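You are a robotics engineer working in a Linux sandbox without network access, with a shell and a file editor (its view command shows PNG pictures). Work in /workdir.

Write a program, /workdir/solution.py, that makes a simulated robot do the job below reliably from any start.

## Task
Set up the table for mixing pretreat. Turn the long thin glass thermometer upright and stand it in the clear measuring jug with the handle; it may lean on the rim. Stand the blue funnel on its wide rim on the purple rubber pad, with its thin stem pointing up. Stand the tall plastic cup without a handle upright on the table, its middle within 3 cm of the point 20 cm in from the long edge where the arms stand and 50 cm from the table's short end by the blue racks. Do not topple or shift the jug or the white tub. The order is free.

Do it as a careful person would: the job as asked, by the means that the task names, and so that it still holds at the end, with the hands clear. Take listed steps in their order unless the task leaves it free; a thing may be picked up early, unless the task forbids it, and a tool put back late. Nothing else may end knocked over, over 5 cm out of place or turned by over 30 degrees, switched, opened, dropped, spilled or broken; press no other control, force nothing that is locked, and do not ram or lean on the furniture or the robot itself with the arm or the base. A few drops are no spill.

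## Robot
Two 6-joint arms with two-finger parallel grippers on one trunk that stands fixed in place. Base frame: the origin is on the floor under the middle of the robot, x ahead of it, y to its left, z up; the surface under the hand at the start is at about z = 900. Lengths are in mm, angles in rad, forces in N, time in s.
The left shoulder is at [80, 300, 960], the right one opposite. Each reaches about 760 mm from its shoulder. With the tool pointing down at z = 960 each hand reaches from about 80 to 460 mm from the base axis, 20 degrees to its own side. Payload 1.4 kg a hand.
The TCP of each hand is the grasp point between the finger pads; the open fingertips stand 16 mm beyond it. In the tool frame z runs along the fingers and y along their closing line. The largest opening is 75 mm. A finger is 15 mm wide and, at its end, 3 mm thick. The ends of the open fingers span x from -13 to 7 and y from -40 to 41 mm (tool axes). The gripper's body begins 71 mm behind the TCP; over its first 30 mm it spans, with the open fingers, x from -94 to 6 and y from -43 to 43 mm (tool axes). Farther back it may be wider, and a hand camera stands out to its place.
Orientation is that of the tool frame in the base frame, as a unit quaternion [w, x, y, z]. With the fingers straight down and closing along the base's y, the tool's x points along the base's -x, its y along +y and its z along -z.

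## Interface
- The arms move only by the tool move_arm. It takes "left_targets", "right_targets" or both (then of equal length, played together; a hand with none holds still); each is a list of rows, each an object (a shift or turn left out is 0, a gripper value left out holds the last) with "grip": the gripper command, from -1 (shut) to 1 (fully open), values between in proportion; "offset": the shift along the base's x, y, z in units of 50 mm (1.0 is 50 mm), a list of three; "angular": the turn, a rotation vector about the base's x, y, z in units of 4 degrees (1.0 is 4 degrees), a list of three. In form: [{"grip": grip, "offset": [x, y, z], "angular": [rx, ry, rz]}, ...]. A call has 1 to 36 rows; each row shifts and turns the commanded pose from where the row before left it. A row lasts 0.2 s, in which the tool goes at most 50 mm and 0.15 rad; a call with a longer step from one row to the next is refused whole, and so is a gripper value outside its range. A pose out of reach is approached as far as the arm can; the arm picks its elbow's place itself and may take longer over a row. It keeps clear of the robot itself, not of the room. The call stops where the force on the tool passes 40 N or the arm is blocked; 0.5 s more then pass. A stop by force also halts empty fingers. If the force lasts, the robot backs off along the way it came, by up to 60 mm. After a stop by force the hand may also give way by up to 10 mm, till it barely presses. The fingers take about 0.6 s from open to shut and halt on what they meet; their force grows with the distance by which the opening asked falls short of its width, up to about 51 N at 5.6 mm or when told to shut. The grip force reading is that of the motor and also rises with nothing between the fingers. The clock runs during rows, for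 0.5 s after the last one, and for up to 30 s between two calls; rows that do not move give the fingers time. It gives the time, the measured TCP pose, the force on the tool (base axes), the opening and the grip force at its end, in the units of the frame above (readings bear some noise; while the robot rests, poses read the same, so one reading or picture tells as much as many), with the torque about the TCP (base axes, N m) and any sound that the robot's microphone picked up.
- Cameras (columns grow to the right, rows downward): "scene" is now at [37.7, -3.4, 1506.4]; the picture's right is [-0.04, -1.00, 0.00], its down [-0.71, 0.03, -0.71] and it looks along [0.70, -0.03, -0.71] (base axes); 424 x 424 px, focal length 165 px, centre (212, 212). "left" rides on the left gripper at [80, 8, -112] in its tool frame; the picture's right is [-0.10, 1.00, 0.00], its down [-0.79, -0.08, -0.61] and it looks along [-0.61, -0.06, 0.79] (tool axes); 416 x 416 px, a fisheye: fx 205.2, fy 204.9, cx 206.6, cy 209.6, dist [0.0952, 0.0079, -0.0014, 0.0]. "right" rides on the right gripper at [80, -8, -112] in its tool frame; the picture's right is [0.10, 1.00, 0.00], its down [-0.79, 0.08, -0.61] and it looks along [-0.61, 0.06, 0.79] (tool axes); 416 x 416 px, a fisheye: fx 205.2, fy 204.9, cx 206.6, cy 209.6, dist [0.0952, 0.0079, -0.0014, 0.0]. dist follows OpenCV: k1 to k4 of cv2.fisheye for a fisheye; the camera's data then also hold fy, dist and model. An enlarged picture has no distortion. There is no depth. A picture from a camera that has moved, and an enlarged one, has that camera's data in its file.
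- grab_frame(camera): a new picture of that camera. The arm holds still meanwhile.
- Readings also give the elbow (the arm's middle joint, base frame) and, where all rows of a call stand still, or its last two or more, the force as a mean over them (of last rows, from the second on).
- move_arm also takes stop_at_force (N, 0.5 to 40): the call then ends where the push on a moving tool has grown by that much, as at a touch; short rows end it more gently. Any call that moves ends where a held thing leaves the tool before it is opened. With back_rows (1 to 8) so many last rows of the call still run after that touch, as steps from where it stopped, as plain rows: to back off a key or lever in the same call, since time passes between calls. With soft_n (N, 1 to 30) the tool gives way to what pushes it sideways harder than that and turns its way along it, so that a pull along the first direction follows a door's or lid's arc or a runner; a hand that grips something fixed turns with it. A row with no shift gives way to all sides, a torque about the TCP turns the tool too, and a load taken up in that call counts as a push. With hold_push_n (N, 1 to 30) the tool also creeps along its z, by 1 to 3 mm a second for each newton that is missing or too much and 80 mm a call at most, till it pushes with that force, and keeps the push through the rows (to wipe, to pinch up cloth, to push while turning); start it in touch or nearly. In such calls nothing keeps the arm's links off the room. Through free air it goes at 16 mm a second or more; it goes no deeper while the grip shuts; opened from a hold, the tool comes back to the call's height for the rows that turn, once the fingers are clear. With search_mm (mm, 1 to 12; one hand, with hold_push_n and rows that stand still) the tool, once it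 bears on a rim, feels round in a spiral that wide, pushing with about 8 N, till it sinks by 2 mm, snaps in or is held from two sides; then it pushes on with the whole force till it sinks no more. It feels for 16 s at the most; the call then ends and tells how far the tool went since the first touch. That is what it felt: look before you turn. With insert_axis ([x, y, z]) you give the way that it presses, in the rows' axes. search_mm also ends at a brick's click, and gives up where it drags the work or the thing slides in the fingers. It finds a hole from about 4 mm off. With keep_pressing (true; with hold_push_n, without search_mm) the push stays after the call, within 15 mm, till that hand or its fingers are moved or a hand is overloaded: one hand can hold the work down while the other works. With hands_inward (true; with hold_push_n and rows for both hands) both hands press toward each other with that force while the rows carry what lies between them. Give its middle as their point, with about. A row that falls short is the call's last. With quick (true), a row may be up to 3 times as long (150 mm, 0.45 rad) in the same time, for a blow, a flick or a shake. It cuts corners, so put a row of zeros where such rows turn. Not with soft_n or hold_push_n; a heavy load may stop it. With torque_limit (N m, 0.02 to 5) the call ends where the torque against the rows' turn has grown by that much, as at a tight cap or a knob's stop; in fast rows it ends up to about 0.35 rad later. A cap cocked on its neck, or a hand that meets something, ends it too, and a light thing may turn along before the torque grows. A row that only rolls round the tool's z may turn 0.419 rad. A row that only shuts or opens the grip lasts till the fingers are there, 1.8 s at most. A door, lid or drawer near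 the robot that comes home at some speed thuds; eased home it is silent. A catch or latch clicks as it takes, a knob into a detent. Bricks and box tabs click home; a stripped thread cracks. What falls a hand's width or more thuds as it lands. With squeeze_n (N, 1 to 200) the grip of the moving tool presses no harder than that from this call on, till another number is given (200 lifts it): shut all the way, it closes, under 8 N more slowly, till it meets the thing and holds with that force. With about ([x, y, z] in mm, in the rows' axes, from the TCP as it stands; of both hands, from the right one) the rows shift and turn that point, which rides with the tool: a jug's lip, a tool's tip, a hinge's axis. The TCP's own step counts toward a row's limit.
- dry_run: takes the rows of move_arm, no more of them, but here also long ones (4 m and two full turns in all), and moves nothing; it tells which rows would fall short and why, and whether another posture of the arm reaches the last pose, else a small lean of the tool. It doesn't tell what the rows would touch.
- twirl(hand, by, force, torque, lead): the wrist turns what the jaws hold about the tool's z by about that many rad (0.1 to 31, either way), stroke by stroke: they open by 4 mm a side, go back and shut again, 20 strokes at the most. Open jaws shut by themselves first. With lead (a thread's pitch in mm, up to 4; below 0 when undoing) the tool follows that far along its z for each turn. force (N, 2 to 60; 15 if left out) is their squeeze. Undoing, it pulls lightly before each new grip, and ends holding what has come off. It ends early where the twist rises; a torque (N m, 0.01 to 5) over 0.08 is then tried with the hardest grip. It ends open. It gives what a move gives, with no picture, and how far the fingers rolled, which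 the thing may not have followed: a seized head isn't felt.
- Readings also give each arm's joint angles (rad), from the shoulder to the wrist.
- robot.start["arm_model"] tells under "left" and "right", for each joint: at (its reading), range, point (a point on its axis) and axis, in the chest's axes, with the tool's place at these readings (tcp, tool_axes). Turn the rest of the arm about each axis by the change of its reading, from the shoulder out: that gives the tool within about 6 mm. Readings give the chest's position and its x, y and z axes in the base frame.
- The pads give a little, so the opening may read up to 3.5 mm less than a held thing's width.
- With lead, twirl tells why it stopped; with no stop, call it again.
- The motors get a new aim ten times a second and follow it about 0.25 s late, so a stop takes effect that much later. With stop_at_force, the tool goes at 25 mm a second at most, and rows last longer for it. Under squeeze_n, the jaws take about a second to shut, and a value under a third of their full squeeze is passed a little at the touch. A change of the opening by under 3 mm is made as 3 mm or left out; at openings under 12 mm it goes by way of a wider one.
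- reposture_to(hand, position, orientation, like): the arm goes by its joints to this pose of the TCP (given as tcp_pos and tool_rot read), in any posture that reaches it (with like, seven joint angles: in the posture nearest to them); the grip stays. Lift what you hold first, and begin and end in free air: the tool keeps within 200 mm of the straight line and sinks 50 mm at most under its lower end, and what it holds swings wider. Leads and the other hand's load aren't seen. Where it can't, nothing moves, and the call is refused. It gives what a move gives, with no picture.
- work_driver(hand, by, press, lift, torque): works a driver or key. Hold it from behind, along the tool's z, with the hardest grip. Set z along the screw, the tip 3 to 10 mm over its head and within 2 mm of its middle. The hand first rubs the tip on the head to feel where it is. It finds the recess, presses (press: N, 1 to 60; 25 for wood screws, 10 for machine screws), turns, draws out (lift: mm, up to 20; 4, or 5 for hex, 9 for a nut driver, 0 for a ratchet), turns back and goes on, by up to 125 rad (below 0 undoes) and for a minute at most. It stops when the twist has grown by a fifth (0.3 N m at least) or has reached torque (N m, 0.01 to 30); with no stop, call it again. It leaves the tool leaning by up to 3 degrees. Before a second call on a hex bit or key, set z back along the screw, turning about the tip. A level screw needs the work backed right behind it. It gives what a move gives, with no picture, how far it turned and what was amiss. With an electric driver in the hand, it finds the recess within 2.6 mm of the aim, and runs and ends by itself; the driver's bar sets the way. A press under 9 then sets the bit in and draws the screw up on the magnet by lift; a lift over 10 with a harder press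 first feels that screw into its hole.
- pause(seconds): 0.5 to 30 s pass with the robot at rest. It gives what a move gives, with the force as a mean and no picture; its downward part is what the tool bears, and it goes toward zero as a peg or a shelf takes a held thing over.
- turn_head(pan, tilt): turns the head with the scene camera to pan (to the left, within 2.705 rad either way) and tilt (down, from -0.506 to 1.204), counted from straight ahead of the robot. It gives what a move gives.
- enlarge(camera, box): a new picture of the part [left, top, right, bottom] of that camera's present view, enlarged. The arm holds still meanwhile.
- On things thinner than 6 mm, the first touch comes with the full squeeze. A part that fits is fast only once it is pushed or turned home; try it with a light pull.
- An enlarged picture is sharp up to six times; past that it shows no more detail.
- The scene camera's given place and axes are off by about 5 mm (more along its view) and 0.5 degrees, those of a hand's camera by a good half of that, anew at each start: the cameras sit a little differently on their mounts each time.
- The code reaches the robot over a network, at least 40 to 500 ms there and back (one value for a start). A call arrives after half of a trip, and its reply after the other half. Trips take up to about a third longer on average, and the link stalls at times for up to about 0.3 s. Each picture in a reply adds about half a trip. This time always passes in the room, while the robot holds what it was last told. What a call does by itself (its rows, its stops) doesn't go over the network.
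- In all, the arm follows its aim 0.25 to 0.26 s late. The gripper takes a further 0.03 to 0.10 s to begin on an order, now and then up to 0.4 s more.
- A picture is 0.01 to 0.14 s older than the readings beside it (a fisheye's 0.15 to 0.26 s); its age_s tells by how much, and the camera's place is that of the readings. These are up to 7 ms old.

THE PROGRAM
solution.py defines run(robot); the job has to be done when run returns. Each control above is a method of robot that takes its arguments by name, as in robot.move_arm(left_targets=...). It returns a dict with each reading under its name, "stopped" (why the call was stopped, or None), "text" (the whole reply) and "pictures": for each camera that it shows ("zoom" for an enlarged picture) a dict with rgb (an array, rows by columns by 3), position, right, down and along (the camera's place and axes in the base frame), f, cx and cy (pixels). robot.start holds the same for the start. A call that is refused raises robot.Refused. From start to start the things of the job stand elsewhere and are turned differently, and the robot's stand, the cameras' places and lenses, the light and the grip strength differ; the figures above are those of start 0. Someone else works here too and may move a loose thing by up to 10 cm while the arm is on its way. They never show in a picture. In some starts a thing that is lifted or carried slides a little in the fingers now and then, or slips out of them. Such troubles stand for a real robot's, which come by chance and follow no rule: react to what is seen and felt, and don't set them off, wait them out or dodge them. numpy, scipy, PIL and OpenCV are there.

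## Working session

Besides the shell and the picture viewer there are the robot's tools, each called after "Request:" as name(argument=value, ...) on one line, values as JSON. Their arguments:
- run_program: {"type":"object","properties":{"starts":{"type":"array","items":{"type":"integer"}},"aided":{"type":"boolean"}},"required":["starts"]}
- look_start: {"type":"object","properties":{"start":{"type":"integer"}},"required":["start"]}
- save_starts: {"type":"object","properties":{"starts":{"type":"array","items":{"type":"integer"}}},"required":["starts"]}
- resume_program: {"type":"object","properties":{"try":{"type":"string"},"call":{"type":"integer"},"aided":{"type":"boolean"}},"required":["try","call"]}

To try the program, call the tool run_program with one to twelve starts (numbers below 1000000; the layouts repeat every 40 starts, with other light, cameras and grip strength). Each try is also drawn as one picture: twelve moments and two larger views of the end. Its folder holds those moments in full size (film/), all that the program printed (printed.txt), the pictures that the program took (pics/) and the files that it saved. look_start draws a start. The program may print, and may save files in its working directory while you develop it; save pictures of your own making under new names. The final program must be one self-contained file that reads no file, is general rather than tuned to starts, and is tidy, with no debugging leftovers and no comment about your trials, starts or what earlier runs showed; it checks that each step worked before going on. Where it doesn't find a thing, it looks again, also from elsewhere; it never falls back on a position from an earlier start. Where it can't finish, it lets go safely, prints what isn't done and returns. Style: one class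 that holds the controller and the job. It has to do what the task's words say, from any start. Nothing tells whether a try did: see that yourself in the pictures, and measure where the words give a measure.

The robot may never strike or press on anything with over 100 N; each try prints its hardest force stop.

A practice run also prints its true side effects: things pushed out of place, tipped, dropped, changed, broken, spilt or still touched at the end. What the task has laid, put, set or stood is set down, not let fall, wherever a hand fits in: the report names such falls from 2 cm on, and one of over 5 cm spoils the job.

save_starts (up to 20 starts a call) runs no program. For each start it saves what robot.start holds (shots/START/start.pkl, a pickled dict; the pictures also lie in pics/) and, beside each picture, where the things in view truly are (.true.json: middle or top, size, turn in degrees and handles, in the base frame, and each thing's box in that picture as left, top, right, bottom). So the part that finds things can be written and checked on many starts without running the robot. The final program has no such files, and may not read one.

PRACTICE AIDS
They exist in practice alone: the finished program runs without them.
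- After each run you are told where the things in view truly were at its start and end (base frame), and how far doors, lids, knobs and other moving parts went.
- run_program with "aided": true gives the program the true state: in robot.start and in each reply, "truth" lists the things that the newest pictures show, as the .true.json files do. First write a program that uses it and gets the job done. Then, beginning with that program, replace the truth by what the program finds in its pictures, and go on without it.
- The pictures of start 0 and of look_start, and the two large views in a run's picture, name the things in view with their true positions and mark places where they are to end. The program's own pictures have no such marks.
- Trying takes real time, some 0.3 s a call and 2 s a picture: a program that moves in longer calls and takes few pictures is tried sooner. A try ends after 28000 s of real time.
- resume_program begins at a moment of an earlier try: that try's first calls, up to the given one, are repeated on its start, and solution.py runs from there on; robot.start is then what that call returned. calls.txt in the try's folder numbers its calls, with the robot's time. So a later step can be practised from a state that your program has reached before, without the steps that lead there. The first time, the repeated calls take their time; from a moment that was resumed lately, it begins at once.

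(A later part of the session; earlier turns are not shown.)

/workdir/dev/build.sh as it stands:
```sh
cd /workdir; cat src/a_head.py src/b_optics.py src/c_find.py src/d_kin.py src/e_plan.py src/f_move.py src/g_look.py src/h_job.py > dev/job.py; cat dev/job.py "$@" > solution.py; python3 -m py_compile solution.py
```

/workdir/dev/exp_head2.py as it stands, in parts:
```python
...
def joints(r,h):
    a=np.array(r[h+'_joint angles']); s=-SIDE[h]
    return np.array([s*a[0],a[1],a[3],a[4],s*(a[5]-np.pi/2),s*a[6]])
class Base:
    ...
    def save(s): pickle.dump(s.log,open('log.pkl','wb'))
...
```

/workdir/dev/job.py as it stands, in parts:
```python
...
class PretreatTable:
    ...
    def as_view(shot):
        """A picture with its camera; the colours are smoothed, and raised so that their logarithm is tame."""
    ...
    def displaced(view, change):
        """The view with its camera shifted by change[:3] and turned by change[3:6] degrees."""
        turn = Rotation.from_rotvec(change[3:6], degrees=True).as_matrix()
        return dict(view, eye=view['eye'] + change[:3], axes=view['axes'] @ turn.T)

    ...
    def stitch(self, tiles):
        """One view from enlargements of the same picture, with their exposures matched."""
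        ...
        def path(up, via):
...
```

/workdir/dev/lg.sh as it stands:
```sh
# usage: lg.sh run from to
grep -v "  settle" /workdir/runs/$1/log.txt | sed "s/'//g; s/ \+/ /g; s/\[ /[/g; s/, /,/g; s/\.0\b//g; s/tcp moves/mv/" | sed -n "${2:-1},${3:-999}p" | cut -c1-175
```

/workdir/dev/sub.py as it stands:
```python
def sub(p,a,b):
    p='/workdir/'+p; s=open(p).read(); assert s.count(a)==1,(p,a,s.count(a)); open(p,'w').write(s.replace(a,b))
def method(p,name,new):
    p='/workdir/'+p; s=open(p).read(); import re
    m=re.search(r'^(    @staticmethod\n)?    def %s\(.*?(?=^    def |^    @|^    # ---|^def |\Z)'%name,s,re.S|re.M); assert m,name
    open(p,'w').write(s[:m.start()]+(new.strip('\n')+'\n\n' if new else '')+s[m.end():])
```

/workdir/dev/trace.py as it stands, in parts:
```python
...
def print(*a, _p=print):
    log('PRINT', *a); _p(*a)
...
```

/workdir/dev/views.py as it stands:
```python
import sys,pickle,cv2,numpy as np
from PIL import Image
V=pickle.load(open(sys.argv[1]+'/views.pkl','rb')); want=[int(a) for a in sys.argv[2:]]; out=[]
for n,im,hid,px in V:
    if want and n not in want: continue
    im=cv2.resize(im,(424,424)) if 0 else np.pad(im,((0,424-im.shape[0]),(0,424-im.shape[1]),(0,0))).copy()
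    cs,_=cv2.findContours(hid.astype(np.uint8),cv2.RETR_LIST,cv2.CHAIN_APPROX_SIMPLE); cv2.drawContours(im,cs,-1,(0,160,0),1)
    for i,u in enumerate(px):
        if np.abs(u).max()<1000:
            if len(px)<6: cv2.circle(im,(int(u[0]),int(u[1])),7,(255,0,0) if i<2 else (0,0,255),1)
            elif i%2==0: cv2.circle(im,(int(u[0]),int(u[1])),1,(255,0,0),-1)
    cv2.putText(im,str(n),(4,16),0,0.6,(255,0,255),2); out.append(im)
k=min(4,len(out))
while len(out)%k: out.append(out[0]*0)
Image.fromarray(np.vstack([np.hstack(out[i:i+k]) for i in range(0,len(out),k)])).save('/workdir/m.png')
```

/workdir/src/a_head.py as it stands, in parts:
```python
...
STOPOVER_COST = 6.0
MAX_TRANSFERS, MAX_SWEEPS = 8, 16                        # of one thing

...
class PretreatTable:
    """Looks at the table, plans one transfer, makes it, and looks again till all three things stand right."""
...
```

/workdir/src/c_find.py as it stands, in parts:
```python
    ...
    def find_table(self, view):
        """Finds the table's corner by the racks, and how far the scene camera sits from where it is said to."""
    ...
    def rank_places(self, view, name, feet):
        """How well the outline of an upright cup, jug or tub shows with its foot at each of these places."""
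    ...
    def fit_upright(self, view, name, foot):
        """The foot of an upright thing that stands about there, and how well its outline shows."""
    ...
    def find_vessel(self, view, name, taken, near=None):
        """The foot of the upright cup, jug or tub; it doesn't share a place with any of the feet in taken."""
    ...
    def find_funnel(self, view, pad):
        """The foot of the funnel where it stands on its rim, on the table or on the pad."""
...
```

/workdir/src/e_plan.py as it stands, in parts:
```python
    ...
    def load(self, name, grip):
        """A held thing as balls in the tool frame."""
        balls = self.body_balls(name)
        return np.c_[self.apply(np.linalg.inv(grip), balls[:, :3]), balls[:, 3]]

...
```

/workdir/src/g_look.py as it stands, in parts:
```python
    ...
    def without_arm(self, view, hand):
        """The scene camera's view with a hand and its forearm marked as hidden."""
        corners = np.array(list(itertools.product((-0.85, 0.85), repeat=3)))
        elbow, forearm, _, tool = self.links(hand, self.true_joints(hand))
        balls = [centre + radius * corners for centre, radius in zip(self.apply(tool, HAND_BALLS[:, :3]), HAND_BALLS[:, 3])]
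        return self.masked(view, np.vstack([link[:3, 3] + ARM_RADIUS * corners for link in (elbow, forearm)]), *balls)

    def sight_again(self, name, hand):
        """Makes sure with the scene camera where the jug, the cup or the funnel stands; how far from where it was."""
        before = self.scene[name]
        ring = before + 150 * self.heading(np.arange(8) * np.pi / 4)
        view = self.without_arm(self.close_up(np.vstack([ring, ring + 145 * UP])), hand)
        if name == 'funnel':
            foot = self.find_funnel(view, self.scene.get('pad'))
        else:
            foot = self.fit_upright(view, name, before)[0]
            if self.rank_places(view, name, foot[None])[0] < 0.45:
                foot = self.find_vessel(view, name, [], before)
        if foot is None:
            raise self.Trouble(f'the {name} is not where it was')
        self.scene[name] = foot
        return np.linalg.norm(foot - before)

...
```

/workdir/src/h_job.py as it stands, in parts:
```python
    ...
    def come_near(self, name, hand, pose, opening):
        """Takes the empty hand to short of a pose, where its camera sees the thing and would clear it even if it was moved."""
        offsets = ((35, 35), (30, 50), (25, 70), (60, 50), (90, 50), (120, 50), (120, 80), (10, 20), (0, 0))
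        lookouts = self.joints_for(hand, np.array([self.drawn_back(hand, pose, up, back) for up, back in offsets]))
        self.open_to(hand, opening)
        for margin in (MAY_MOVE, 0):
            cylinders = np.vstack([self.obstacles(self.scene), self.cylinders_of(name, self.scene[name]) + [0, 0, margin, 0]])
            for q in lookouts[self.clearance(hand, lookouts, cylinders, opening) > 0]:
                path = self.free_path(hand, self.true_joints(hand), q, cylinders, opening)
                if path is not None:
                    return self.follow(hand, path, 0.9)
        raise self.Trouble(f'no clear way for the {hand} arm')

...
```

```bash
cd /workdir; sh dev/lg.sh 033_start77 | cut -c1-200 | grep -n -A100 "MAKE rod" | head -70; echo; sh dev/lg.sh 033_start64 | head -40
```

```text
16:#70 148s MAKE rod right cost -0.9 tilt 75 [208.4 -0. 12.6] to [644.8 79.3 905. -0.8 -0.5 0. ]
17-#73 157s sight [-0.2 1.4 -1. 2.1 1.3 6.7] [-1.3 3.8] [yellow] [47.] mv [1.3 -3.9 -1.5] TRUE [516,0,905] y-148 t0 z[900,911]
18-#75 159s sight [-0.2 1.4 -1.1 2.2 1.3 6.7] [0.6 0.7] [yellow] [51.] mv [-0.1 -0.1 -0.3] TRUE [516,0,905] y-148 t0 z[900,911]
19-#80 167s touch True [468.3 -28.2 917.6] err [-2. -1.1 -4.7] calls 3
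20-#81 167s sight [-0.2 0.1 0.4 1. 1.3 6.6] [1.3 1.8] [yellow] [45.] mv [-0.2 -0.3 -0.4] TRUE [516,0,905] y-148 t0 z[900,911]
21-#82 171s shut w 9.7 21.9
22-#83 173s RAKE funnel
23-#85 180s funnel at [778. 0.1] [0.7 -0. ] TRUE [765,2,962] y-178 t0 z[900,1025]
24-#86 180s rod [3.2 4.6 2. ] [-3.2 -0.6] 2 end-jug [157.9 470. 82.5] way [-87.1 49.1] mid [610.6 154. 985.8] TRUE [607,156,986] 
25-#91 193s raked to [739.2 -35. 900. ]
26-#97 210s touch True [456.2 -192. 915.8] err [0.6 -0.8 -1. ] calls 3
27-#105 222s SURVEY {pad: [505,196,912,72,69,0],rod: [460,11,905,1,-100,0],funnel: [747,-38,900],cup: [744,211,900],jug: [583,-389,900],tub: [956,-17,900]} []
28-#105 222s MAKE funnel right cost 1 tilt 8 [-2. 0. 108.3] to [504.7 196.1 912. ]
29-#108 235s sight [-0.4 0.9 -0.5 1.8 0.2 7.4] [0.1 5.2] [89. 76. 72.] mv [0.5 -1.7 -2.2] TRUE [735,-37,962] y-177 t0 z[900,1025]
30-#110 238s sight [-0.4 1. -0.6 1.9 0.2 7.5] [-0.4 0.3] [82. 77. 58.] mv [0.1 0.1 -0.4] TRUE [735,-37,962] y-177 t0 z[900,1025]
31-#116 248s shut w 15.1 16.7
32-#119 251s held [-3 3 0 -1 0 83] True foot [727.6 -37.3 948.4] tilt 2 w 15.1 TRUE [715,-40,1009] y-177 t0 z[946,1072]
33-#121 256s held [-2 -1 0 -1 0 78] True foot [491.3 181. 950. ] tilt 1 w 15.1 TRUE [482,169,1009] y-147 t1 z[945,1072]
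34-#125 263s touch True [508.2 197.5 1016.6] err [0.2 0.1 3.6] calls 2
35-#134 277s SURVEY {pad: [505,197,912,72,69,0],rod: [460,11,905,0,-100,0],funnel: [506,190,912],cup: [744,211,900],jug: [583,-390,900],tub: [956,-17,900]} [funnel]
36-#134 277s MAKE cup left cost 3.5 tilt 22 [0.2 -47.3 139.9] to [575.9 -102.7 900. ]
37-#137 287s sight [0. 1.5 -2.2 2.1 -0.5 2.7] [-2.2 -1.3] [63. 92. 65.] mv [-0.6 2.3 0.8] TRUE [741,213,970] y-41 t0 z[900,1040]
38-#140 291s sight [0. 1.4 -2.1 1.8 -0.5 2.9] [-1.1 -0.1] [59. 53. 56.] mv [0.3 0.1 0.7] TRUE [741,213,970] y-41 t0 z[900,1040]
39-#145 300s shut w 4.7 27.5
40-#148 302s held [5 -3 3 0 3 49] [5 -3 3 0 3 49] True foot [733.2 212.9 935.8] tilt 3 w 4.7 TRUE [728,209,1001] y-41 t3 z[928,1075]
41-#150 308s held [-1 -1 -1 0 1 51] [-1 -1 -1 0 1 51] True foot [572.4 -92.7 931.5] tilt 3 w 4.7 TRUE [568,-90,996] y-66 t3 z[922,1070]
42-#154 315s touch True [542.2 -130.6 1038.2] err [3.3 -2.8 7.6] calls 2
43-#163 327s SURVEY {pad: [505,197,912,72,69,0],rod: [460,11,905,1,-100,0],funnel: [506,190,912],cup: [583,-106,900],jug: [583,-390,900],tub: [956,-17,900]} [funnel]
44-#163 327s MAKE cup right cost 0.1 tilt 40 [-4.4 47.1 138.3] to [600.8 -202.7 900. ]
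45-#166 337s sight [-0.5 0.8 -0.9 2.2 0.2 7.2] [-0.7 6.1] [79. 85. 86.] mv [-0.6 -3.4 0.8] TRUE [580,-104,970] y-66 t0 z[900,1040]
46-#168 340s sight [-0.5 0.9 -0.9 2.2 0. 7.2] [0. 0.2] [83. 84. 79.] mv [0. 0.2 -0.2] TRUE [580,-104,970] y-66 t0 z[900,1040]
47-#171 346s shut w 5 26.5
48-#174 349s held [6 2 4 0 0 65] [5 2 5 0 0 64] True foot [574.7 -100. 937.8] tilt 0 w 5 TRUE [569,-104,1006] y-61 t1 z[935,1077]
49-#176 352s held [0 0 0 0 0 64] [0 0 0 0 0 64] True foot [591.3 -200.5 927.9] tilt 1 w 5 TRUE [587,-201,997] y-71 t1 z[925,1068]
50-#179 358s touch True [576.4 -163.8 1033.8] err [1.2 1.8 0.1] calls 2
51-#187 368s SURVEY {pad: [505,197,912,72,69,0],rod: [460,11,905,1,-100,0],funnel: [506,190,912],cup: [603,-204,900],jug: [583,-390,900],tub: [956,-17,900]} [cup,funnel]
52:#187 368s MAKE rod right cost 0.6 tilt 90 [205. 0. 11.5] to [583.5 -389.6 900. 0. 0. 1. ]
53-#190 376s sight [-0.2 0.8 -0.4 1.4 0.2 7.3] NONE [] [35.] mv [0. 0. 0.] TRUE [459,-137,905] y-90 t0 z[900,911]
54-PRINT Moving the rod: the right hand does not see the rod where it was
55-#190 376s RECOVER None []
56-#195 382s SURVEY {pad: [505,197,912,72,69,0],rod: [460,11,905,1,-100,0],funnel: [506,190,912],cup: [603,-204,900],jug: [584,-390,900],tub: [956,-17,900]} [cup,funnel]
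57:#195 382s MAKE rod right cost 1.9 tilt 82 [205. -1.6 11.4] to [583.5 -389.6 900. 0. 0. 1. ]
58-#198 390s sight [-0.2 0.9 -0.5 1.3 0.4 7.2] [-1.2 -0. ] [] [49.] mv [0.8 -0.3 -0.3] TRUE [459,-137,905] y-90 t0 z[900,911]
59-#200 393s sight [-0.2 0.9 -0.5 1.3 0.4 7.2] NONE [] [1.] mv [0. 0. 0.] TRUE [513,-214,906] y-91 t0 z[900,911]
60-PRINT Moving the rod: the right hand does not see the rod where it was
61-#200 393s RECOVER None []
62-#205 401s SURVEY {pad: [505,197,912,72,69,0],rod: [515,-67,905,-1,-100,0],funnel: [506,190,912],cup: [603,-204,900],jug: [583,-390,900],tub: [956,-17,900]} [cup,funnel]
63:#205 401s MAKE rod right cost 3.3 tilt 82 [90. -1.6 11.4] to [460.8 17.4 905. -0. -1. 0. ]
64-#208 412s sight [-0.2 -0.1 0.6 -0.1 0.5 7.2] [-2.7 0. ] [] [49.] mv [2.5 0. 2.4] TRUE [513,-214,906] y-91 t0 z[900,911]
65-#210 415s sight [-0.2 0.1 0.4 0.1 0.6 6.9] [-0.2 3. ] [red] [51.] mv [0.1 -0.2 -0.4] TRUE [513,-214,906] y-91 t0 z[900,911]
66-#213 420s touch True [510.2 -153.5 916.4] err [1.2 -0.3 1.8] calls 2
67-#214 420s sight [-0.2 0.5 -0.1 0.6 0.5 7.2] [-0. 0.] [] [63.] mv [-0.1 -0. 0.3] TRUE [513,-214,906] y-91 t0 z[900,911]
68-#215 425s shut w 10.1 31.1
69-#220 433s touch True [459.2 -73. 916.4] err [1.7 1.4 -0.6] calls 2
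70-#228 445s SURVEY {pad: [505,197,912,72,69,0],rod: [461,15,905,2,-100,0],funnel: [506,190,912],cup: [603,-204,900],jug: [583,-390,900],tub: [956,-17,900]} [cup,funnel]
71:#228 445s MAKE rod right cost 2.1 tilt 90 [205. 0. 11.5] to [583.5 -389.6 900. 0. 0. 1. ]
72-#231 453s sight [-0.2 0.8 -0.4 1.4 0.2 7.3] NONE [] [44.] mv [0. 0. 0.] TRUE [462,-133,905] y-89 t0 z[900,911]
73-PRINT Moving the rod: the right hand does not see the rod where it was
74-#231 453s RECOVER None []
75-#236 460s SURVEY {pad: [505,197,912,72,69,0],rod: [461,15,905,2,-100,0],funnel: [506,190,912],cup: [603,-204,900],jug: [583,-390,900],tub: [956,-17,900]} [cup,funnel]
76:#236 460s MAKE rod right cost 2.6 tilt 82 [230. -1.6 11.4] to [583.5 -389.6 900. 0. 0. 1. ]
77-#239 468s sight [-0.2 0.8 -0.4 1.4 0.2 7.3] NONE [] [16.] mv [0. 0. 0.] TRUE [462,-133,905] y-89 t0 z[900,911]
78-PRINT Moving the rod: the right hand does not see the rod where it was
79-#239 468s RECOVER None []
80-#244 474s SURVEY {pad: [505,197,912,72,69,0],rod: [461,15,905,2,-100,0],funnel: [506,190,912],cup: [603,-204,900],jug: [583,-389,900],tub: [956,-17,900]} [cup,funnel]
81:#244 474s MAKE rod right cost 2.8 tilt 90 [230. 0. 11.5] to [583.4 -389.4 900. 0. 0. 1. ]
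82-#247 484s sight [-0.2 0.6 -0.2 1.2 0.8 8. ] [0.2 2.2] [yellow] [16.] mv [0.5 -1.9 0.1] TRUE [462,-133,905] y-89 t0 z[900,911]
83-#249 487s sight [-0.2 0.6 -0.2 1.2 0.9 7.4] [-1.6 1.1] [yellow] [54.] mv [-0.4 -0.1 -0.1] TRUE [462,-133,905] y-89 t0 z[900,911]
84-#254 495s touch True [463.6 -212. 916.5] err [0.8 -0.9 -4.2] calls 3
85-#255 495s sight [-0.2 -0.7 1. 0. 0.4 7.2] [-0.7 -2.1] [yellow] [64.] mv [-0.1 0.3 -0.2] TRUE [462,-133,905] y-89 t0 z[900,911]

#15 30s gauge left [0.3 3.8 -4.9 5.6 0.1 0.7] [98. 99. 92.]
#19 40s gauge right [0.1 0.1 0. 2. -0. -0.4] [98. 84. 96.]
#34 47s SURVEY {pad: [619,333,912,-50,87,0],rod: [429,-134,905,23,97,0],funnel: [648,-59,900],cup: [800,331,900],jug: [650,-329,900],tub: [879,-16,900]} []
#34 47s SWEEP cup left 1 worth 19 D 741
#37 64s sight [0.5 3.9 -5.5 6.4 -0. 0.9] [-2.3 -2.8] [69. 63. 63.] mv [1.4 1.9 0.4] TRUE [797,325,970] y-170 t0 z[900,1040]
#41 71s sight [0.5 3.6 -5.2 5.9 0.1 1.2] [-4.4 -1.3] [68. 32. 46.] mv [-0.7 0.5 3.6] TRUE [797,325,970] y-170 t0 z[900,1040]
#52 95s SURVEY {pad: [619,333,912,-50,87,0],rod: [429,-134,905,23,97,0],funnel: [648,-59,900],cup: [779,387,900],jug: [650,-329,900],tub: [862,-16,900]} []
#52 95s SWEEP cup left 1 worth 22 D 724
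#55 106s sight [0.7 3.9 -5.2 5.6 0.2 1.2] [-2.9 -1.2] [73. 62. 55.] mv [1. 3.6 1.8] TRUE [776,381,970] y157 t0 z[900,1040]
#57 110s sight [0.8 3.5 -4.8 5.2 0.3 1.5] [-4.2 -1. ] [61. 36. 37.] mv [-0.5 0.5 3.1] TRUE [776,381,970] y157 t0 z[900,1040]
PRINT Drawing the cup nearer: the left arm stopped: stopped in row 3 (left hand): the force on the tool passed its limit at 40 N (the readings are from after the stop); the co
#60 117s RECOVER stopped in row 3 (left hand): the force on the tool passed its limit at 40 N (the readings are from after the stop); the commanded pose is now the measured on
#65 126s SURVEY {pad: [619,333,912,-50,87,0],rod: [429,-134,905,23,97,0],funnel: [648,-59,900],cup: [779,387,900],jug: [650,-329,900],tub: [862,-16,900]} []
#65 126s SWEEP cup left 1 worth 22 D 724
#68 136s sight [0.7 4. -5.3 5.5 0.2 1.2] [-2.8 -1.2] [74. 61. 54.] mv [1.3 3.7 1.4] TRUE [776,381,970] y157 t0 z[900,1040]
#71 142s sight [0.8 3.5 -4.8 5. 0.4 1.4] [-3.9 -1.1] [58. 25. 38.] mv [-0.7 0.5 3.4] TRUE [776,381,970] y157 t0 z[900,1040]
#82 166s SURVEY {pad: [617,333,912,-50,87,0],rod: [429,-134,905,23,97,0],funnel: [648,-59,900],cup: [755,425,900],jug: [650,-329,900],tub: [862,-16,900]} []
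#82 166s SWEEP cup left -1 worth 22 D 706
#85 176s sight [0.1 4.1 -5.2 5.4 0.2 -0.4] [-2.2 1.1] [77. 55. 47.] mv [1.7 -1.9 0.1] TRUE [753,419,970] y138 t0 z[900,1040]
#87 181s sight [0.1 3.6 -4.6 4.8 0.1 -0.7] [-1.1 -0.7] [62. 45. 36.] mv [-1.2 -0.3 3.9] TRUE [753,419,970] y138 t0 z[900,1040]
#98 203s SURVEY {pad: [618,334,912,-50,87,0],rod: [429,-134,905,23,97,0],funnel: [648,-59,900],cup: [738,385,900],jug: [650,-329,900],tub: [864,-16,900]} []
#98 203s MAKE funnel left cost 0.5 tilt 22 [-1.9 0. 106.7] to [617.9 333.5 912. ]
#101 217s sight [0.5 4.3 -5. 5.7 -0.4 1.4] [0.4 -4.7] [92. 0. 81.] mv [2.7 2.8 -4.5] TRUE [645,-52,962] y96 t0 z[900,1025]
#103 220s sight [0.5 4.1 -4.9 5.5 -0.4 1.3] [-1.9 -0.5] [88. 0. 76.] mv [-0. 0.3 1.2] TRUE [645,-52,962] y96 t0 z[900,1025]
#106 228s shut w 15.5 17.9
#109 232s held [-4 1 0 -1 0 90] True foot [630.5 -53.2 943.8] tilt 1 w 15.5 TRUE [630,-42,1006] y96 t1 z[943,1069]
#111 237s held [0 1 0 0 0 84] True foot [596.1 332.3 949.4] tilt 1 w 15.5 TRUE [587,330,1007] y131 t1 z[944,1071]
#115 245s touch True [619.3 333.4 1019.2] err [1. 0.3 1. ] calls 2
#123 256s SURVEY {pad: [617,333,912,-50,87,0],rod: [429,-134,905,23,97,0],funnel: [620,329,912],cup: [739,386,900],jug: [650,-329,900],tub: [879,-16,900]} [funnel]
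#123 256s MAKE cup left cost 3.4 tilt 22 [0.2 47.3 139.9] to [600.1 5. 900. ]
#126 268s sight [0.6 4.2 -5.7 6.1 0.7 0.4] [-5.2 -2. ] [80. 85. 74.] mv [0.7 0.7 0.8] TRUE [735,378,970] y159 t0 z[900,1040]
#128 271s sight [0.6 4.1 -5.7 6.1 0.7 0.2] [-1. -0.8] [77. 70. 40.] mv [-0.1 0.3 0.3] TRUE [735,378,970] y159 t0 z[900,1040]
#131 278s shut w 4.3 26.7
#134 281s held [0 2 0 0 0 68] [0 2 0 0 0 68] True foot [719.9 380.5 928.9] tilt 0 w 4.3 TRUE [723,376,998] y161 t1 z[927,1068]
#136 288s held [2 -2 0 0 0 55] [2 -2 0 0 0 55] True foot [590.7 9.1 931.4] tilt 0 w 4.3 TRUE [589,18,994] y126 t1 z[923,1065]
#139 295s touch True [615.1 50.4 1039.7] err [2.9 -1.7 6.4] calls 2
#147 307s SURVEY {pad: [617,333,912,-50,87,0],rod: [429,-134,905,23,97,0],funnel: [621,330,912],cup: [608,13,900],jug: [650,-329,900],tub: [879,-16,900]} [cup,funnel]
#147 307s MAKE rod right cost 2.1 tilt 75 [86.6 0. 12.6] to [460.3 -415.1 905. 0. 1. 0. ]
#150 318s sight [-0. -0.2 0.5 1.4 1.5 -0.5] [-3.9 4.8] [red,yellow] [66.] mv [3.7 -3.9 0.3] TRUE [463,9,905] y77 t0 z[900,911]
#153 322s sight [-0. -0.1 0.4 1.4 1.5 -0.6] [-1. 1.3] [red] [71.] mv [0.1 -0.1 -0.2] TRUE [463,9,905] y77 t0 z[900,911]
```

```bash
cd /workdir; python3 dev/views.py runs/033_start77 190 198 231 239 247 249 255 214; sh dev/lg.sh 033_start68 | grep -B2 -A3 PRINT | head -30
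```

```text
#27 47s sight [0.1 0.8 -0.9 0.8 -0.1 -0.4] [-1. -2.2] [red,yellow] [83.] mv [0.9 1.6 -0.3] TRUE [491,-91,906] y48 t0 z[900,911]
#30 50s sight [0.1 0.8 -0.9 0.8 -0.1 -0.4] NONE [] [1.] mv [0. 0. 0.] TRUE [465,-14,906] y49 t0 z[900,911]
PRINT Moving the rod: the right hand does not see the rod where it was
#30 50s RECOVER None []
#35 56s SURVEY {pad: [565,333,912,-100,7,0],rod: [367,-122,905,66,75,0],funnel: [805,-85,900],cup: [709,100,900],jug: [653,-315,900],tub: [919,138,900]} []
#35 56s MAKE rod right cost 3.2 tilt 61 [83.3 1.8 12.6] to [366.7 -121.9 905. 0.7 0.8 0. ]
--
#46 76s shut w 9.9 26.6
#47 78s RAKE funnel
PRINT Moving the rod: the funnel is not where it was
#49 85s RECOVER None []
#55 98s touch True [422.4 -59.6 917.6] err [3. 1.7 -2.3] calls 3
#63 108s SURVEY {pad: [565,333,912,-100,7,0],rod: [369,-121,905,67,74,0],funnel: [805,-85,900],cup: [709,100,900],jug: [653,-315,900],tub: [919,138,900]} []
--
#241 414s rod [-0.2 0.9 1.7] [-0.1 0. ] 2 end-jug [-12.7 1.1 3.7] way [-11. 0.] mid [623.5 -313.6 1052.8] TRUE [624,-319,1053
#257 431s SURVEY {pad: [564,333,912,-100,7,0],funnel: [568,336,912],cup: [544,-51,900],jug: [654,-315,900],tub: [918,138,900],rod: [654,-315,900,-61,-12,79]} [cup,funnel,rod]
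PRINT The table is set.
```

View /workdir/m.png

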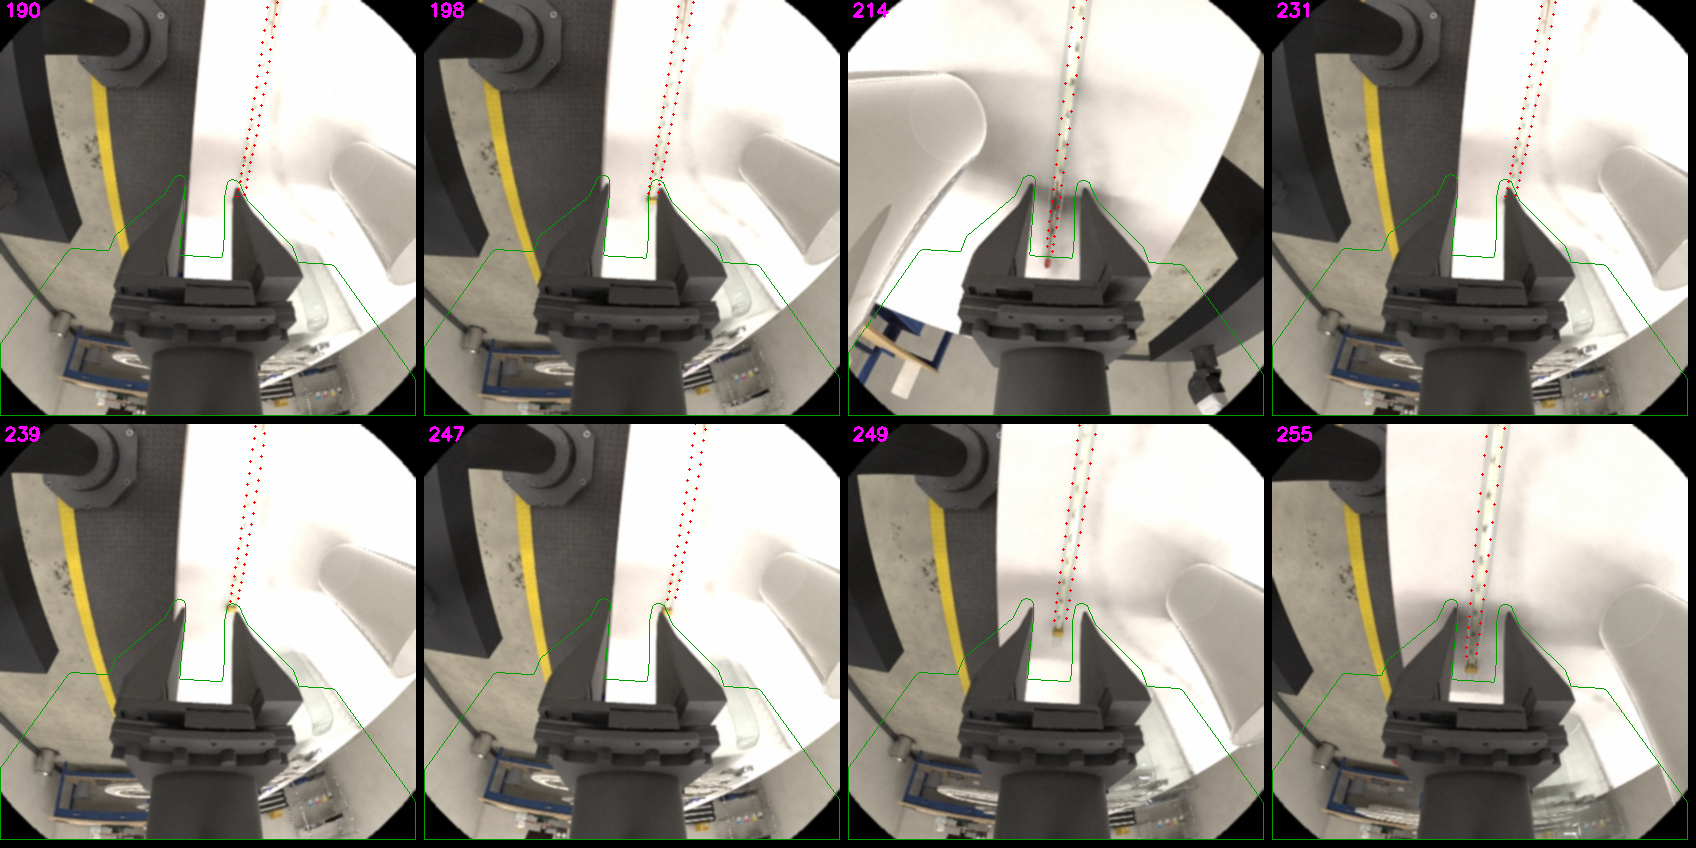

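```bash
cd /workdir; sh dev/lg.sh 033_start68 | sed -n 10,40p; grep -n "^4[6-9] \|^5[0-1] " runs/033_start68/calls.txt; ls runs/033_start68/pics | grep zoom.png | head -20
```

```text
#35 56s MAKE rod right cost 3.2 tilt 61 [83.3 1.8 12.6] to [366.7 -121.9 905. 0.7 0.8 0. ]
#38 64s sight [0. 1.2 -1.4 1.3 -0.2 -0.9] [-0.8 -2. ] [red,yellow] [77.] mv [0.7 1.7 -1.6] TRUE [465,-14,906] y49 t0 z[900,911]
#40 66s sight [0.1 1.7 -1.9 1.8 -0.2 -0.9] [2.4 -0.3] [red,yellow] [84.] mv [-0.1 -0. -1.1] TRUE [465,-14,906] y49 t0 z[900,911]
#44 72s touch True [421.7 -60.3 917.6] err [-0.6 1.9 -0.9] calls 3
#45 72s sight [0.1 1.6 -1.9 1.8 -0.2 -1.1] [0.4 0.3] [red] [87.] mv [0.1 -0.1 -0.6] TRUE [465,-14,906] y49 t0 z[900,911]
#46 76s shut w 9.9 26.6
#47 78s RAKE funnel
PRINT Moving the rod: the funnel is not where it was
#49 85s RECOVER None []
#55 98s touch True [422.4 -59.6 917.6] err [3. 1.7 -2.3] calls 3
#63 108s SURVEY {pad: [565,333,912,-100,7,0],rod: [369,-121,905,67,74,0],funnel: [805,-85,900],cup: [709,100,900],jug: [653,-315,900],tub: [919,138,900]} []
#63 108s MAKE rod right cost 4.2 tilt 62 [83.3 0. 12.7] to [369.2 -121. 905. 0.7 0.7 0. ]
#66 116s sight [0.1 1.2 -1.5 1.3 -0. -0.8] [-1. -1.9] [red,yellow] [78.] mv [0.9 1.4 -1.6] TRUE [469,-15,905] y48 t0 z[900,911]
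#68 118s sight [0.1 1.3 -1.5 1.3 -0.1 -0.9] [0.8 -0.2] [red,yellow] [83.] mv [-0. -0. -0.1] TRUE [469,-15,905] y48 t0 z[900,911]
#72 125s touch True [424.9 -61.3 917.7] err [0.6 -1.2 -2.2] calls 3
#73 125s sight [0.1 0.8 -1.1 0.9 -0. -1. ] [1.1 1.2] [red] [86.] mv [-0.2 -0.3 -0.9] TRUE [469,-15,905] y48 t0 z[900,911]
#74 129s shut w 9.7 25
#75 130s RAKE funnel
#77 137s funnel at [806.1 -85.4] [1.2 -0.2] TRUE [796,-84,962] y141 t0 z[900,1025]
#78 137s rod [-2.6 -0.8 -0.8] [1.4 0.1] 2 end-jug [-189.8 387.1 89.1] way [95.5 -29.8] mid [606.9 27.2 986.9] TRUE [606,22,988] y
#83 148s raked to [775.8 -128.1 900. ]
#89 162s touch True [425.4 -59.5 918.6] err [-0.6 -0.6 -2.3] calls 3
#97 172s SURVEY {pad: [565,333,912,-100,7,0],rod: [369,-120,905,67,74,0],funnel: [783,-129,900],cup: [709,100,900],jug: [653,-315,900],tub: [919,138,900]} []
#97 172s MAKE funnel right cost 1.7 tilt 4 [-2. 0. 112.1] to [615.3 -36.8 900. ]
#100 188s sight [0.1 1.3 -1.3 0.7 -0.2 -1.6] [-1.5 -3.6] [90. 8. 74.] mv [3.9 3.2 -7.1] TRUE [774,-128,962] y144 t0 z[900,1025]
#102 190s sight [0.2 1.1 -1.2 0.6 -0.2 -1.7] [0.7 -0.6] [86. 0. 64.] mv [-0.3 0. 0.8] TRUE [774,-128,962] y144 t0 z[900,1025]
#108 200s shut w 15.2 18.9
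#111 202s held [-5 -3 -1 -1 0 88] True foot [759.1 -138.8 941.5] tilt 1 w 15.2 TRUE [754,-135,1003] y144 t1 z[939,1067]
#113 205s held [-1 0 0 -1 0 84] True foot [596.9 -47.8 938. ] tilt 1 w 15.2 TRUE [588,-49,998] y168 t1 z[934,1063]
#118 216s touch True [618.8 -34.2 1013. ] err [1.3 0.4 -0.6] calls 4
#126 227s SURVEY {pad: [565,333,912,-100,7,0],rod: [369,-120,905,67,74,0],funnel: [622,-31,900],cup: [709,100,900],jug: [653,-315,900],tub: [919,138,900]} []
46:46 76.3 s move_arm
47:47 78.1 s move_arm
48:48 84.6 s move_arm
49:49 84.6 s enlarge
50:50 91.0 s move_arm
51:51 92.2 s move_arm
013_zoom.png
014_zoom.png
015_zoom.png
026_zoom.png
027_zoom.png
028_zoom.png
039_zoom.png
040_zoom.png
041_zoom.png
059_zoom.png
075_zoom.png
076_zoom.png
077_zoom.png
094_zoom.png
095_zoom.png
116_zoom.png
117_zoom.png
118_zoom.png
150_zoom.png
151_zoom.png
```

```bash
cd /workdir; python3 -c "
from PIL import Image
a=[Image.open('runs/033_start68/pics/%03d_zoom.png'%k) for k in (59,94)]
m=Image.new('RGB',(848,424)); m.paste(a[0],(0,0)); m.paste(a[1],(424,0)); m.save('m.png')"
```

```text
(no output)
```

View /workdir/m.png

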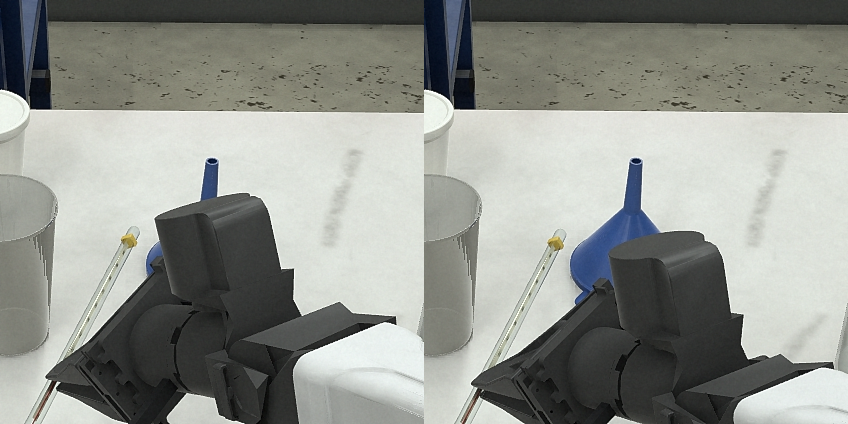

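```bash
cd /workdir; python3 - <<'E'
import sys; sys.path.insert(0,'dev')
from sub import *
sub('src/g_look.py',"""        if name == 'funnel':
            foot = self.find_funnel(view, self.scene.get('pad'))
        else:
            foot = self.fit_upright(view, name, before)[0]
            if self.rank_places(view, name, foot[None])[0] < 0.45:
                foot = self.find_vessel(view, name, [], before)
""","""        foot, merit = self.fit_upright(view, name, before)
        if name == 'funnel' and merit < 0.6:
            foot = self.find_funnel(view, self.scene.get('pad'))
        elif name != 'funnel' and self.rank_places(view, name, foot[None])[0] < 0.45:
            foot = self.find_vessel(view, name, [], before)
""")
sub('src/h_job.py',"""        offsets = ((35, 35), (30, 50), (25, 70), (60, 50), (90, 50), (120, 50), (120, 80), (10, 20), (0, 0))
""","""        offsets = [(35, 35), (30, 50), (25, 70), (60, 50), (90, 50), (120, 50), (120, 80), (10, 20), (0, 0)]
        if name == 'rod':
            offsets[:0] = (25, -5), (15, 0)
""")
sub('src/a_head.py',"MAX_TRANSFERS, MAX_SWEEPS = 8, 16                        # of one thing","MAX_TRANSFERS, MAX_SWEEPS = 12, 16                          # of one thing")
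E
cat > dev/t31.py <<'E'
import sys,json,numpy as np,types,pickle,os
from PIL import Image
src=''.join(open('src/'+f).read()+'\n' for f in sorted(os.listdir('src')) if f.endswith('.py'))
m=types.ModuleType('m'); exec(src,m.__dict__)
def shot(p):
    d=json.load(open(p+'.json')); d['rgb']=np.array(Image.open(p+'.png').convert('RGB')); return d
run='runs/033_start68/pics/'
c=m.PretreatTable.__new__(m.PretreatTable)
c.scene={}; c.last_seen={}; c.play={'right':np.radians([0.1,1.6,-1.9,1.8,-0.2,-1.1])}
v0=c.stitch([c.as_view(shot(run+'%03d_zoom'%k)) for k in (13,14,15)])
print(c.find_table(v0))
J=pickle.load(open('runs/033_start68/joints.pkl','rb'))
for k,n in ((59,48),(94,76)):
    q=[j for j in J if j[0]==n][-1][4]
    c.read_joints=lambda h:q
    v=c.without_arm(c.displaced(c.as_view(shot(run+'%03d_zoom'%k)),c.head_error),'right')
    for d in ((0,0),(10,0),(0,10),(30,0),(-30,0),(0,30),(60,0),(-50,-20),(0,-60)):
        f,me=c.fit_upright(v,'funnel',np.array([805+d[0],-85+d[1],900.])); print(k,d,f.round(),round(me,2))
E
python3 dev/t31.py
```

```text
True
59 (0, 0) [806. -85. 900.] 0.54
59 (10, 0) [821. -87. 900.] 0.43
59 (0, 10) [802. -72. 900.] 0.3
59 (30, 0) [836. -89. 900.] 0.38
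59 (-30, 0) [777. -82. 900.] 0.38
59 (0, 30) [804. -58. 900.] 0.27
59 (60, 0) [849. -90. 900.] 0.28
59 (-50, -20) [ 747. -102.  900.] 0.23
59 (0, -60) [ 814. -144.  900.] 0.14
94 (0, 0) [806. -85. 900.] 0.77
94 (10, 0) [806. -85. 900.] 0.77
94 (0, 10) [787. -72. 900.] 0.36
94 (30, 0) [806. -85. 900.] 0.77
94 (-30, 0) [776. -82. 900.] 0.38
94 (0, 30) [805. -55. 900.] 0.21
94 (60, 0) [871. -91. 900.] 0.09
94 (-50, -20) [ 760. -104.  900.] 0.15
94 (0, -60) [ 802. -142.  900.] 0.05
```

```bash
cd /workdir; sed -i "s/if name == 'funnel' and merit < 0.6:/if name == 'funnel' and merit < 0.5:/" src/g_look.py; python3 - <<'E'
import pickle,numpy as np
np.set_printoptions(precision=3,suppress=True,linewidth=200)
J=pickle.load(open('runs/033_start64/joints.pkl','rb'))
for j in J:
    if 54<=j[0]<=62 or 68<=j[0]<=76: print(j[0],j[1],'aim',j[3],'got',j[4],j[5])
E
grep -n "settle" runs/033_start64/log.txt | sed -n 1,8p
python3 - <<'E'
import pickle,numpy as np,glob
rows=[]
for f in glob.glob('/workdir/runs/03[0-3]_*/joints.pkl')+glob.glob('/workdir/runs/02[6-9]_*/joints.pkl'):
    for j in pickle.load(open(f,'rb')): rows.append((j[4][2],np.linalg.norm(j[5])))
r=np.array(rows)
for lo,hi in ((0,.4),(.4,.45),(.45,.5),(.5,.55),(.55,.6),(.6,.7),(.7,.9),(.9,3)):
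    s=r[(r[:,0]>=lo)&(r[:,0]<hi),1]
    if len(s): print(lo,hi,len(s),np.percentile(s,[50,90,100]).round(1))
E
```

```text
54 left aim [-0.182  0.537  1.712 -0.652 -0.455  1.517] got [-0.182  0.525  1.702 -0.634 -0.455  1.51 ] [-0.3, 0.3, 2.9]
56 left aim [-0.191  0.901  1.441 -0.749 -0.51   1.501] got [-0.187  0.887  1.454 -0.747 -0.504  1.504] [-4.5, 2.4, 2.8]
58 left aim [-0.11   1.391  0.462 -0.246 -0.429  1.506] got [-0.112  1.368  0.476 -0.265 -0.434  1.506] [-14.8, 1.2, 0.6]
59 left aim [-0.108  1.403  0.462 -0.236 -0.425  1.506] got [-0.112  1.367  0.457 -0.302 -0.429  1.503] [-7.8, 0.3, 2.4]
61 left aim [ 1.207 -0.369  1.291  0.915 -0.005 -0.027] got [ 1.189 -0.295  1.14   0.991 -0.052 -0.037] [-0.7, 1.0, -0.5]
69 left aim [-0.191  0.899  1.441 -0.747 -0.51   1.501] got [-0.187  0.881  1.456 -0.747 -0.501  1.504] [-10.7, 2.4, 2.9]
70 left aim [-0.195  0.91   1.431 -0.737 -0.518  1.498] got [-0.19   0.895  1.445 -0.745 -0.509  1.504] [-6.7, 0.5, 1.0]
72 left aim [-0.11   1.406  0.431 -0.228 -0.429  1.507] got [-0.112  1.356  0.494 -0.271 -0.429  1.508] [-16.6, 1.6, 1.1]
73 left aim [-0.109  1.419  0.431 -0.22  -0.429  1.505] got [-0.112  1.367  0.485 -0.281 -0.431  1.501] [-16.5, 1.5, 2.0]
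74 left aim [-0.107  1.425  0.431 -0.197 -0.429  1.511] got [-0.112  1.388  0.517 -0.229 -0.429  1.503] [-38.7, 4.8, 2.0]
75 left aim [-0.093  1.305  0.617 -0.328 -0.413  1.509] got [-0.099  1.3    0.682 -0.339 -0.415  1.499] [16.4, -1.6, -2.0]
76 left aim [-0.036  0.943  1.345 -0.697 -0.355  1.514] got [-0.044  0.963  1.356 -0.674 -0.359  1.504] [7.0, -0.6, -2.3]
6:#40 71s     settle [728.4 257.5 967.4] err [-0.4 -1.3 -3.8] calls 3
8:#44 78s     settle [822.9 271.2 967.4] err [ -1.4   1.1 -25. ] calls 3
12:#56 110s     settle [724.8 301.1 967.4] err [-0.5  1.7  1.4] calls 1
19:#70 142s     settle [724.9 301.1 967.4] err [ 0.3  0.4 -0.8] calls 2
21:#74 148s     settle [808.  336.1 967.4] err [ -3.   -0.8 -30.8] calls 3
25:#86 181s     settle [681.9 495.8 967.4] err [-1.7  0.4  1.1] calls 1
27:#90 188s     settle [773.  480.6 967.4] err [ 0.2 -0.7 12.6] calls 3
31:#102 220s     settle [ 612.9  -43.5 1028.5] err [-0.5  2.   1.4] calls 1
0 0.4 4 [5.8 6.4 6.6]
0.4 0.45 43 [ 8.9 12.8 14.5]
0.45 0.5 94 [ 9.1 15.3 17. ]
0.5 0.55 63 [ 9.1 16.4 39. ]
0.55 0.6 52 [ 9.1 16.7 18.9]
0.6 0.7 207 [ 8.1 14.  18.5]
0.7 0.9 633 [ 6.9 13.8 18.3]
0.9 3 3850 [ 3.9  8.4 16.2]
```

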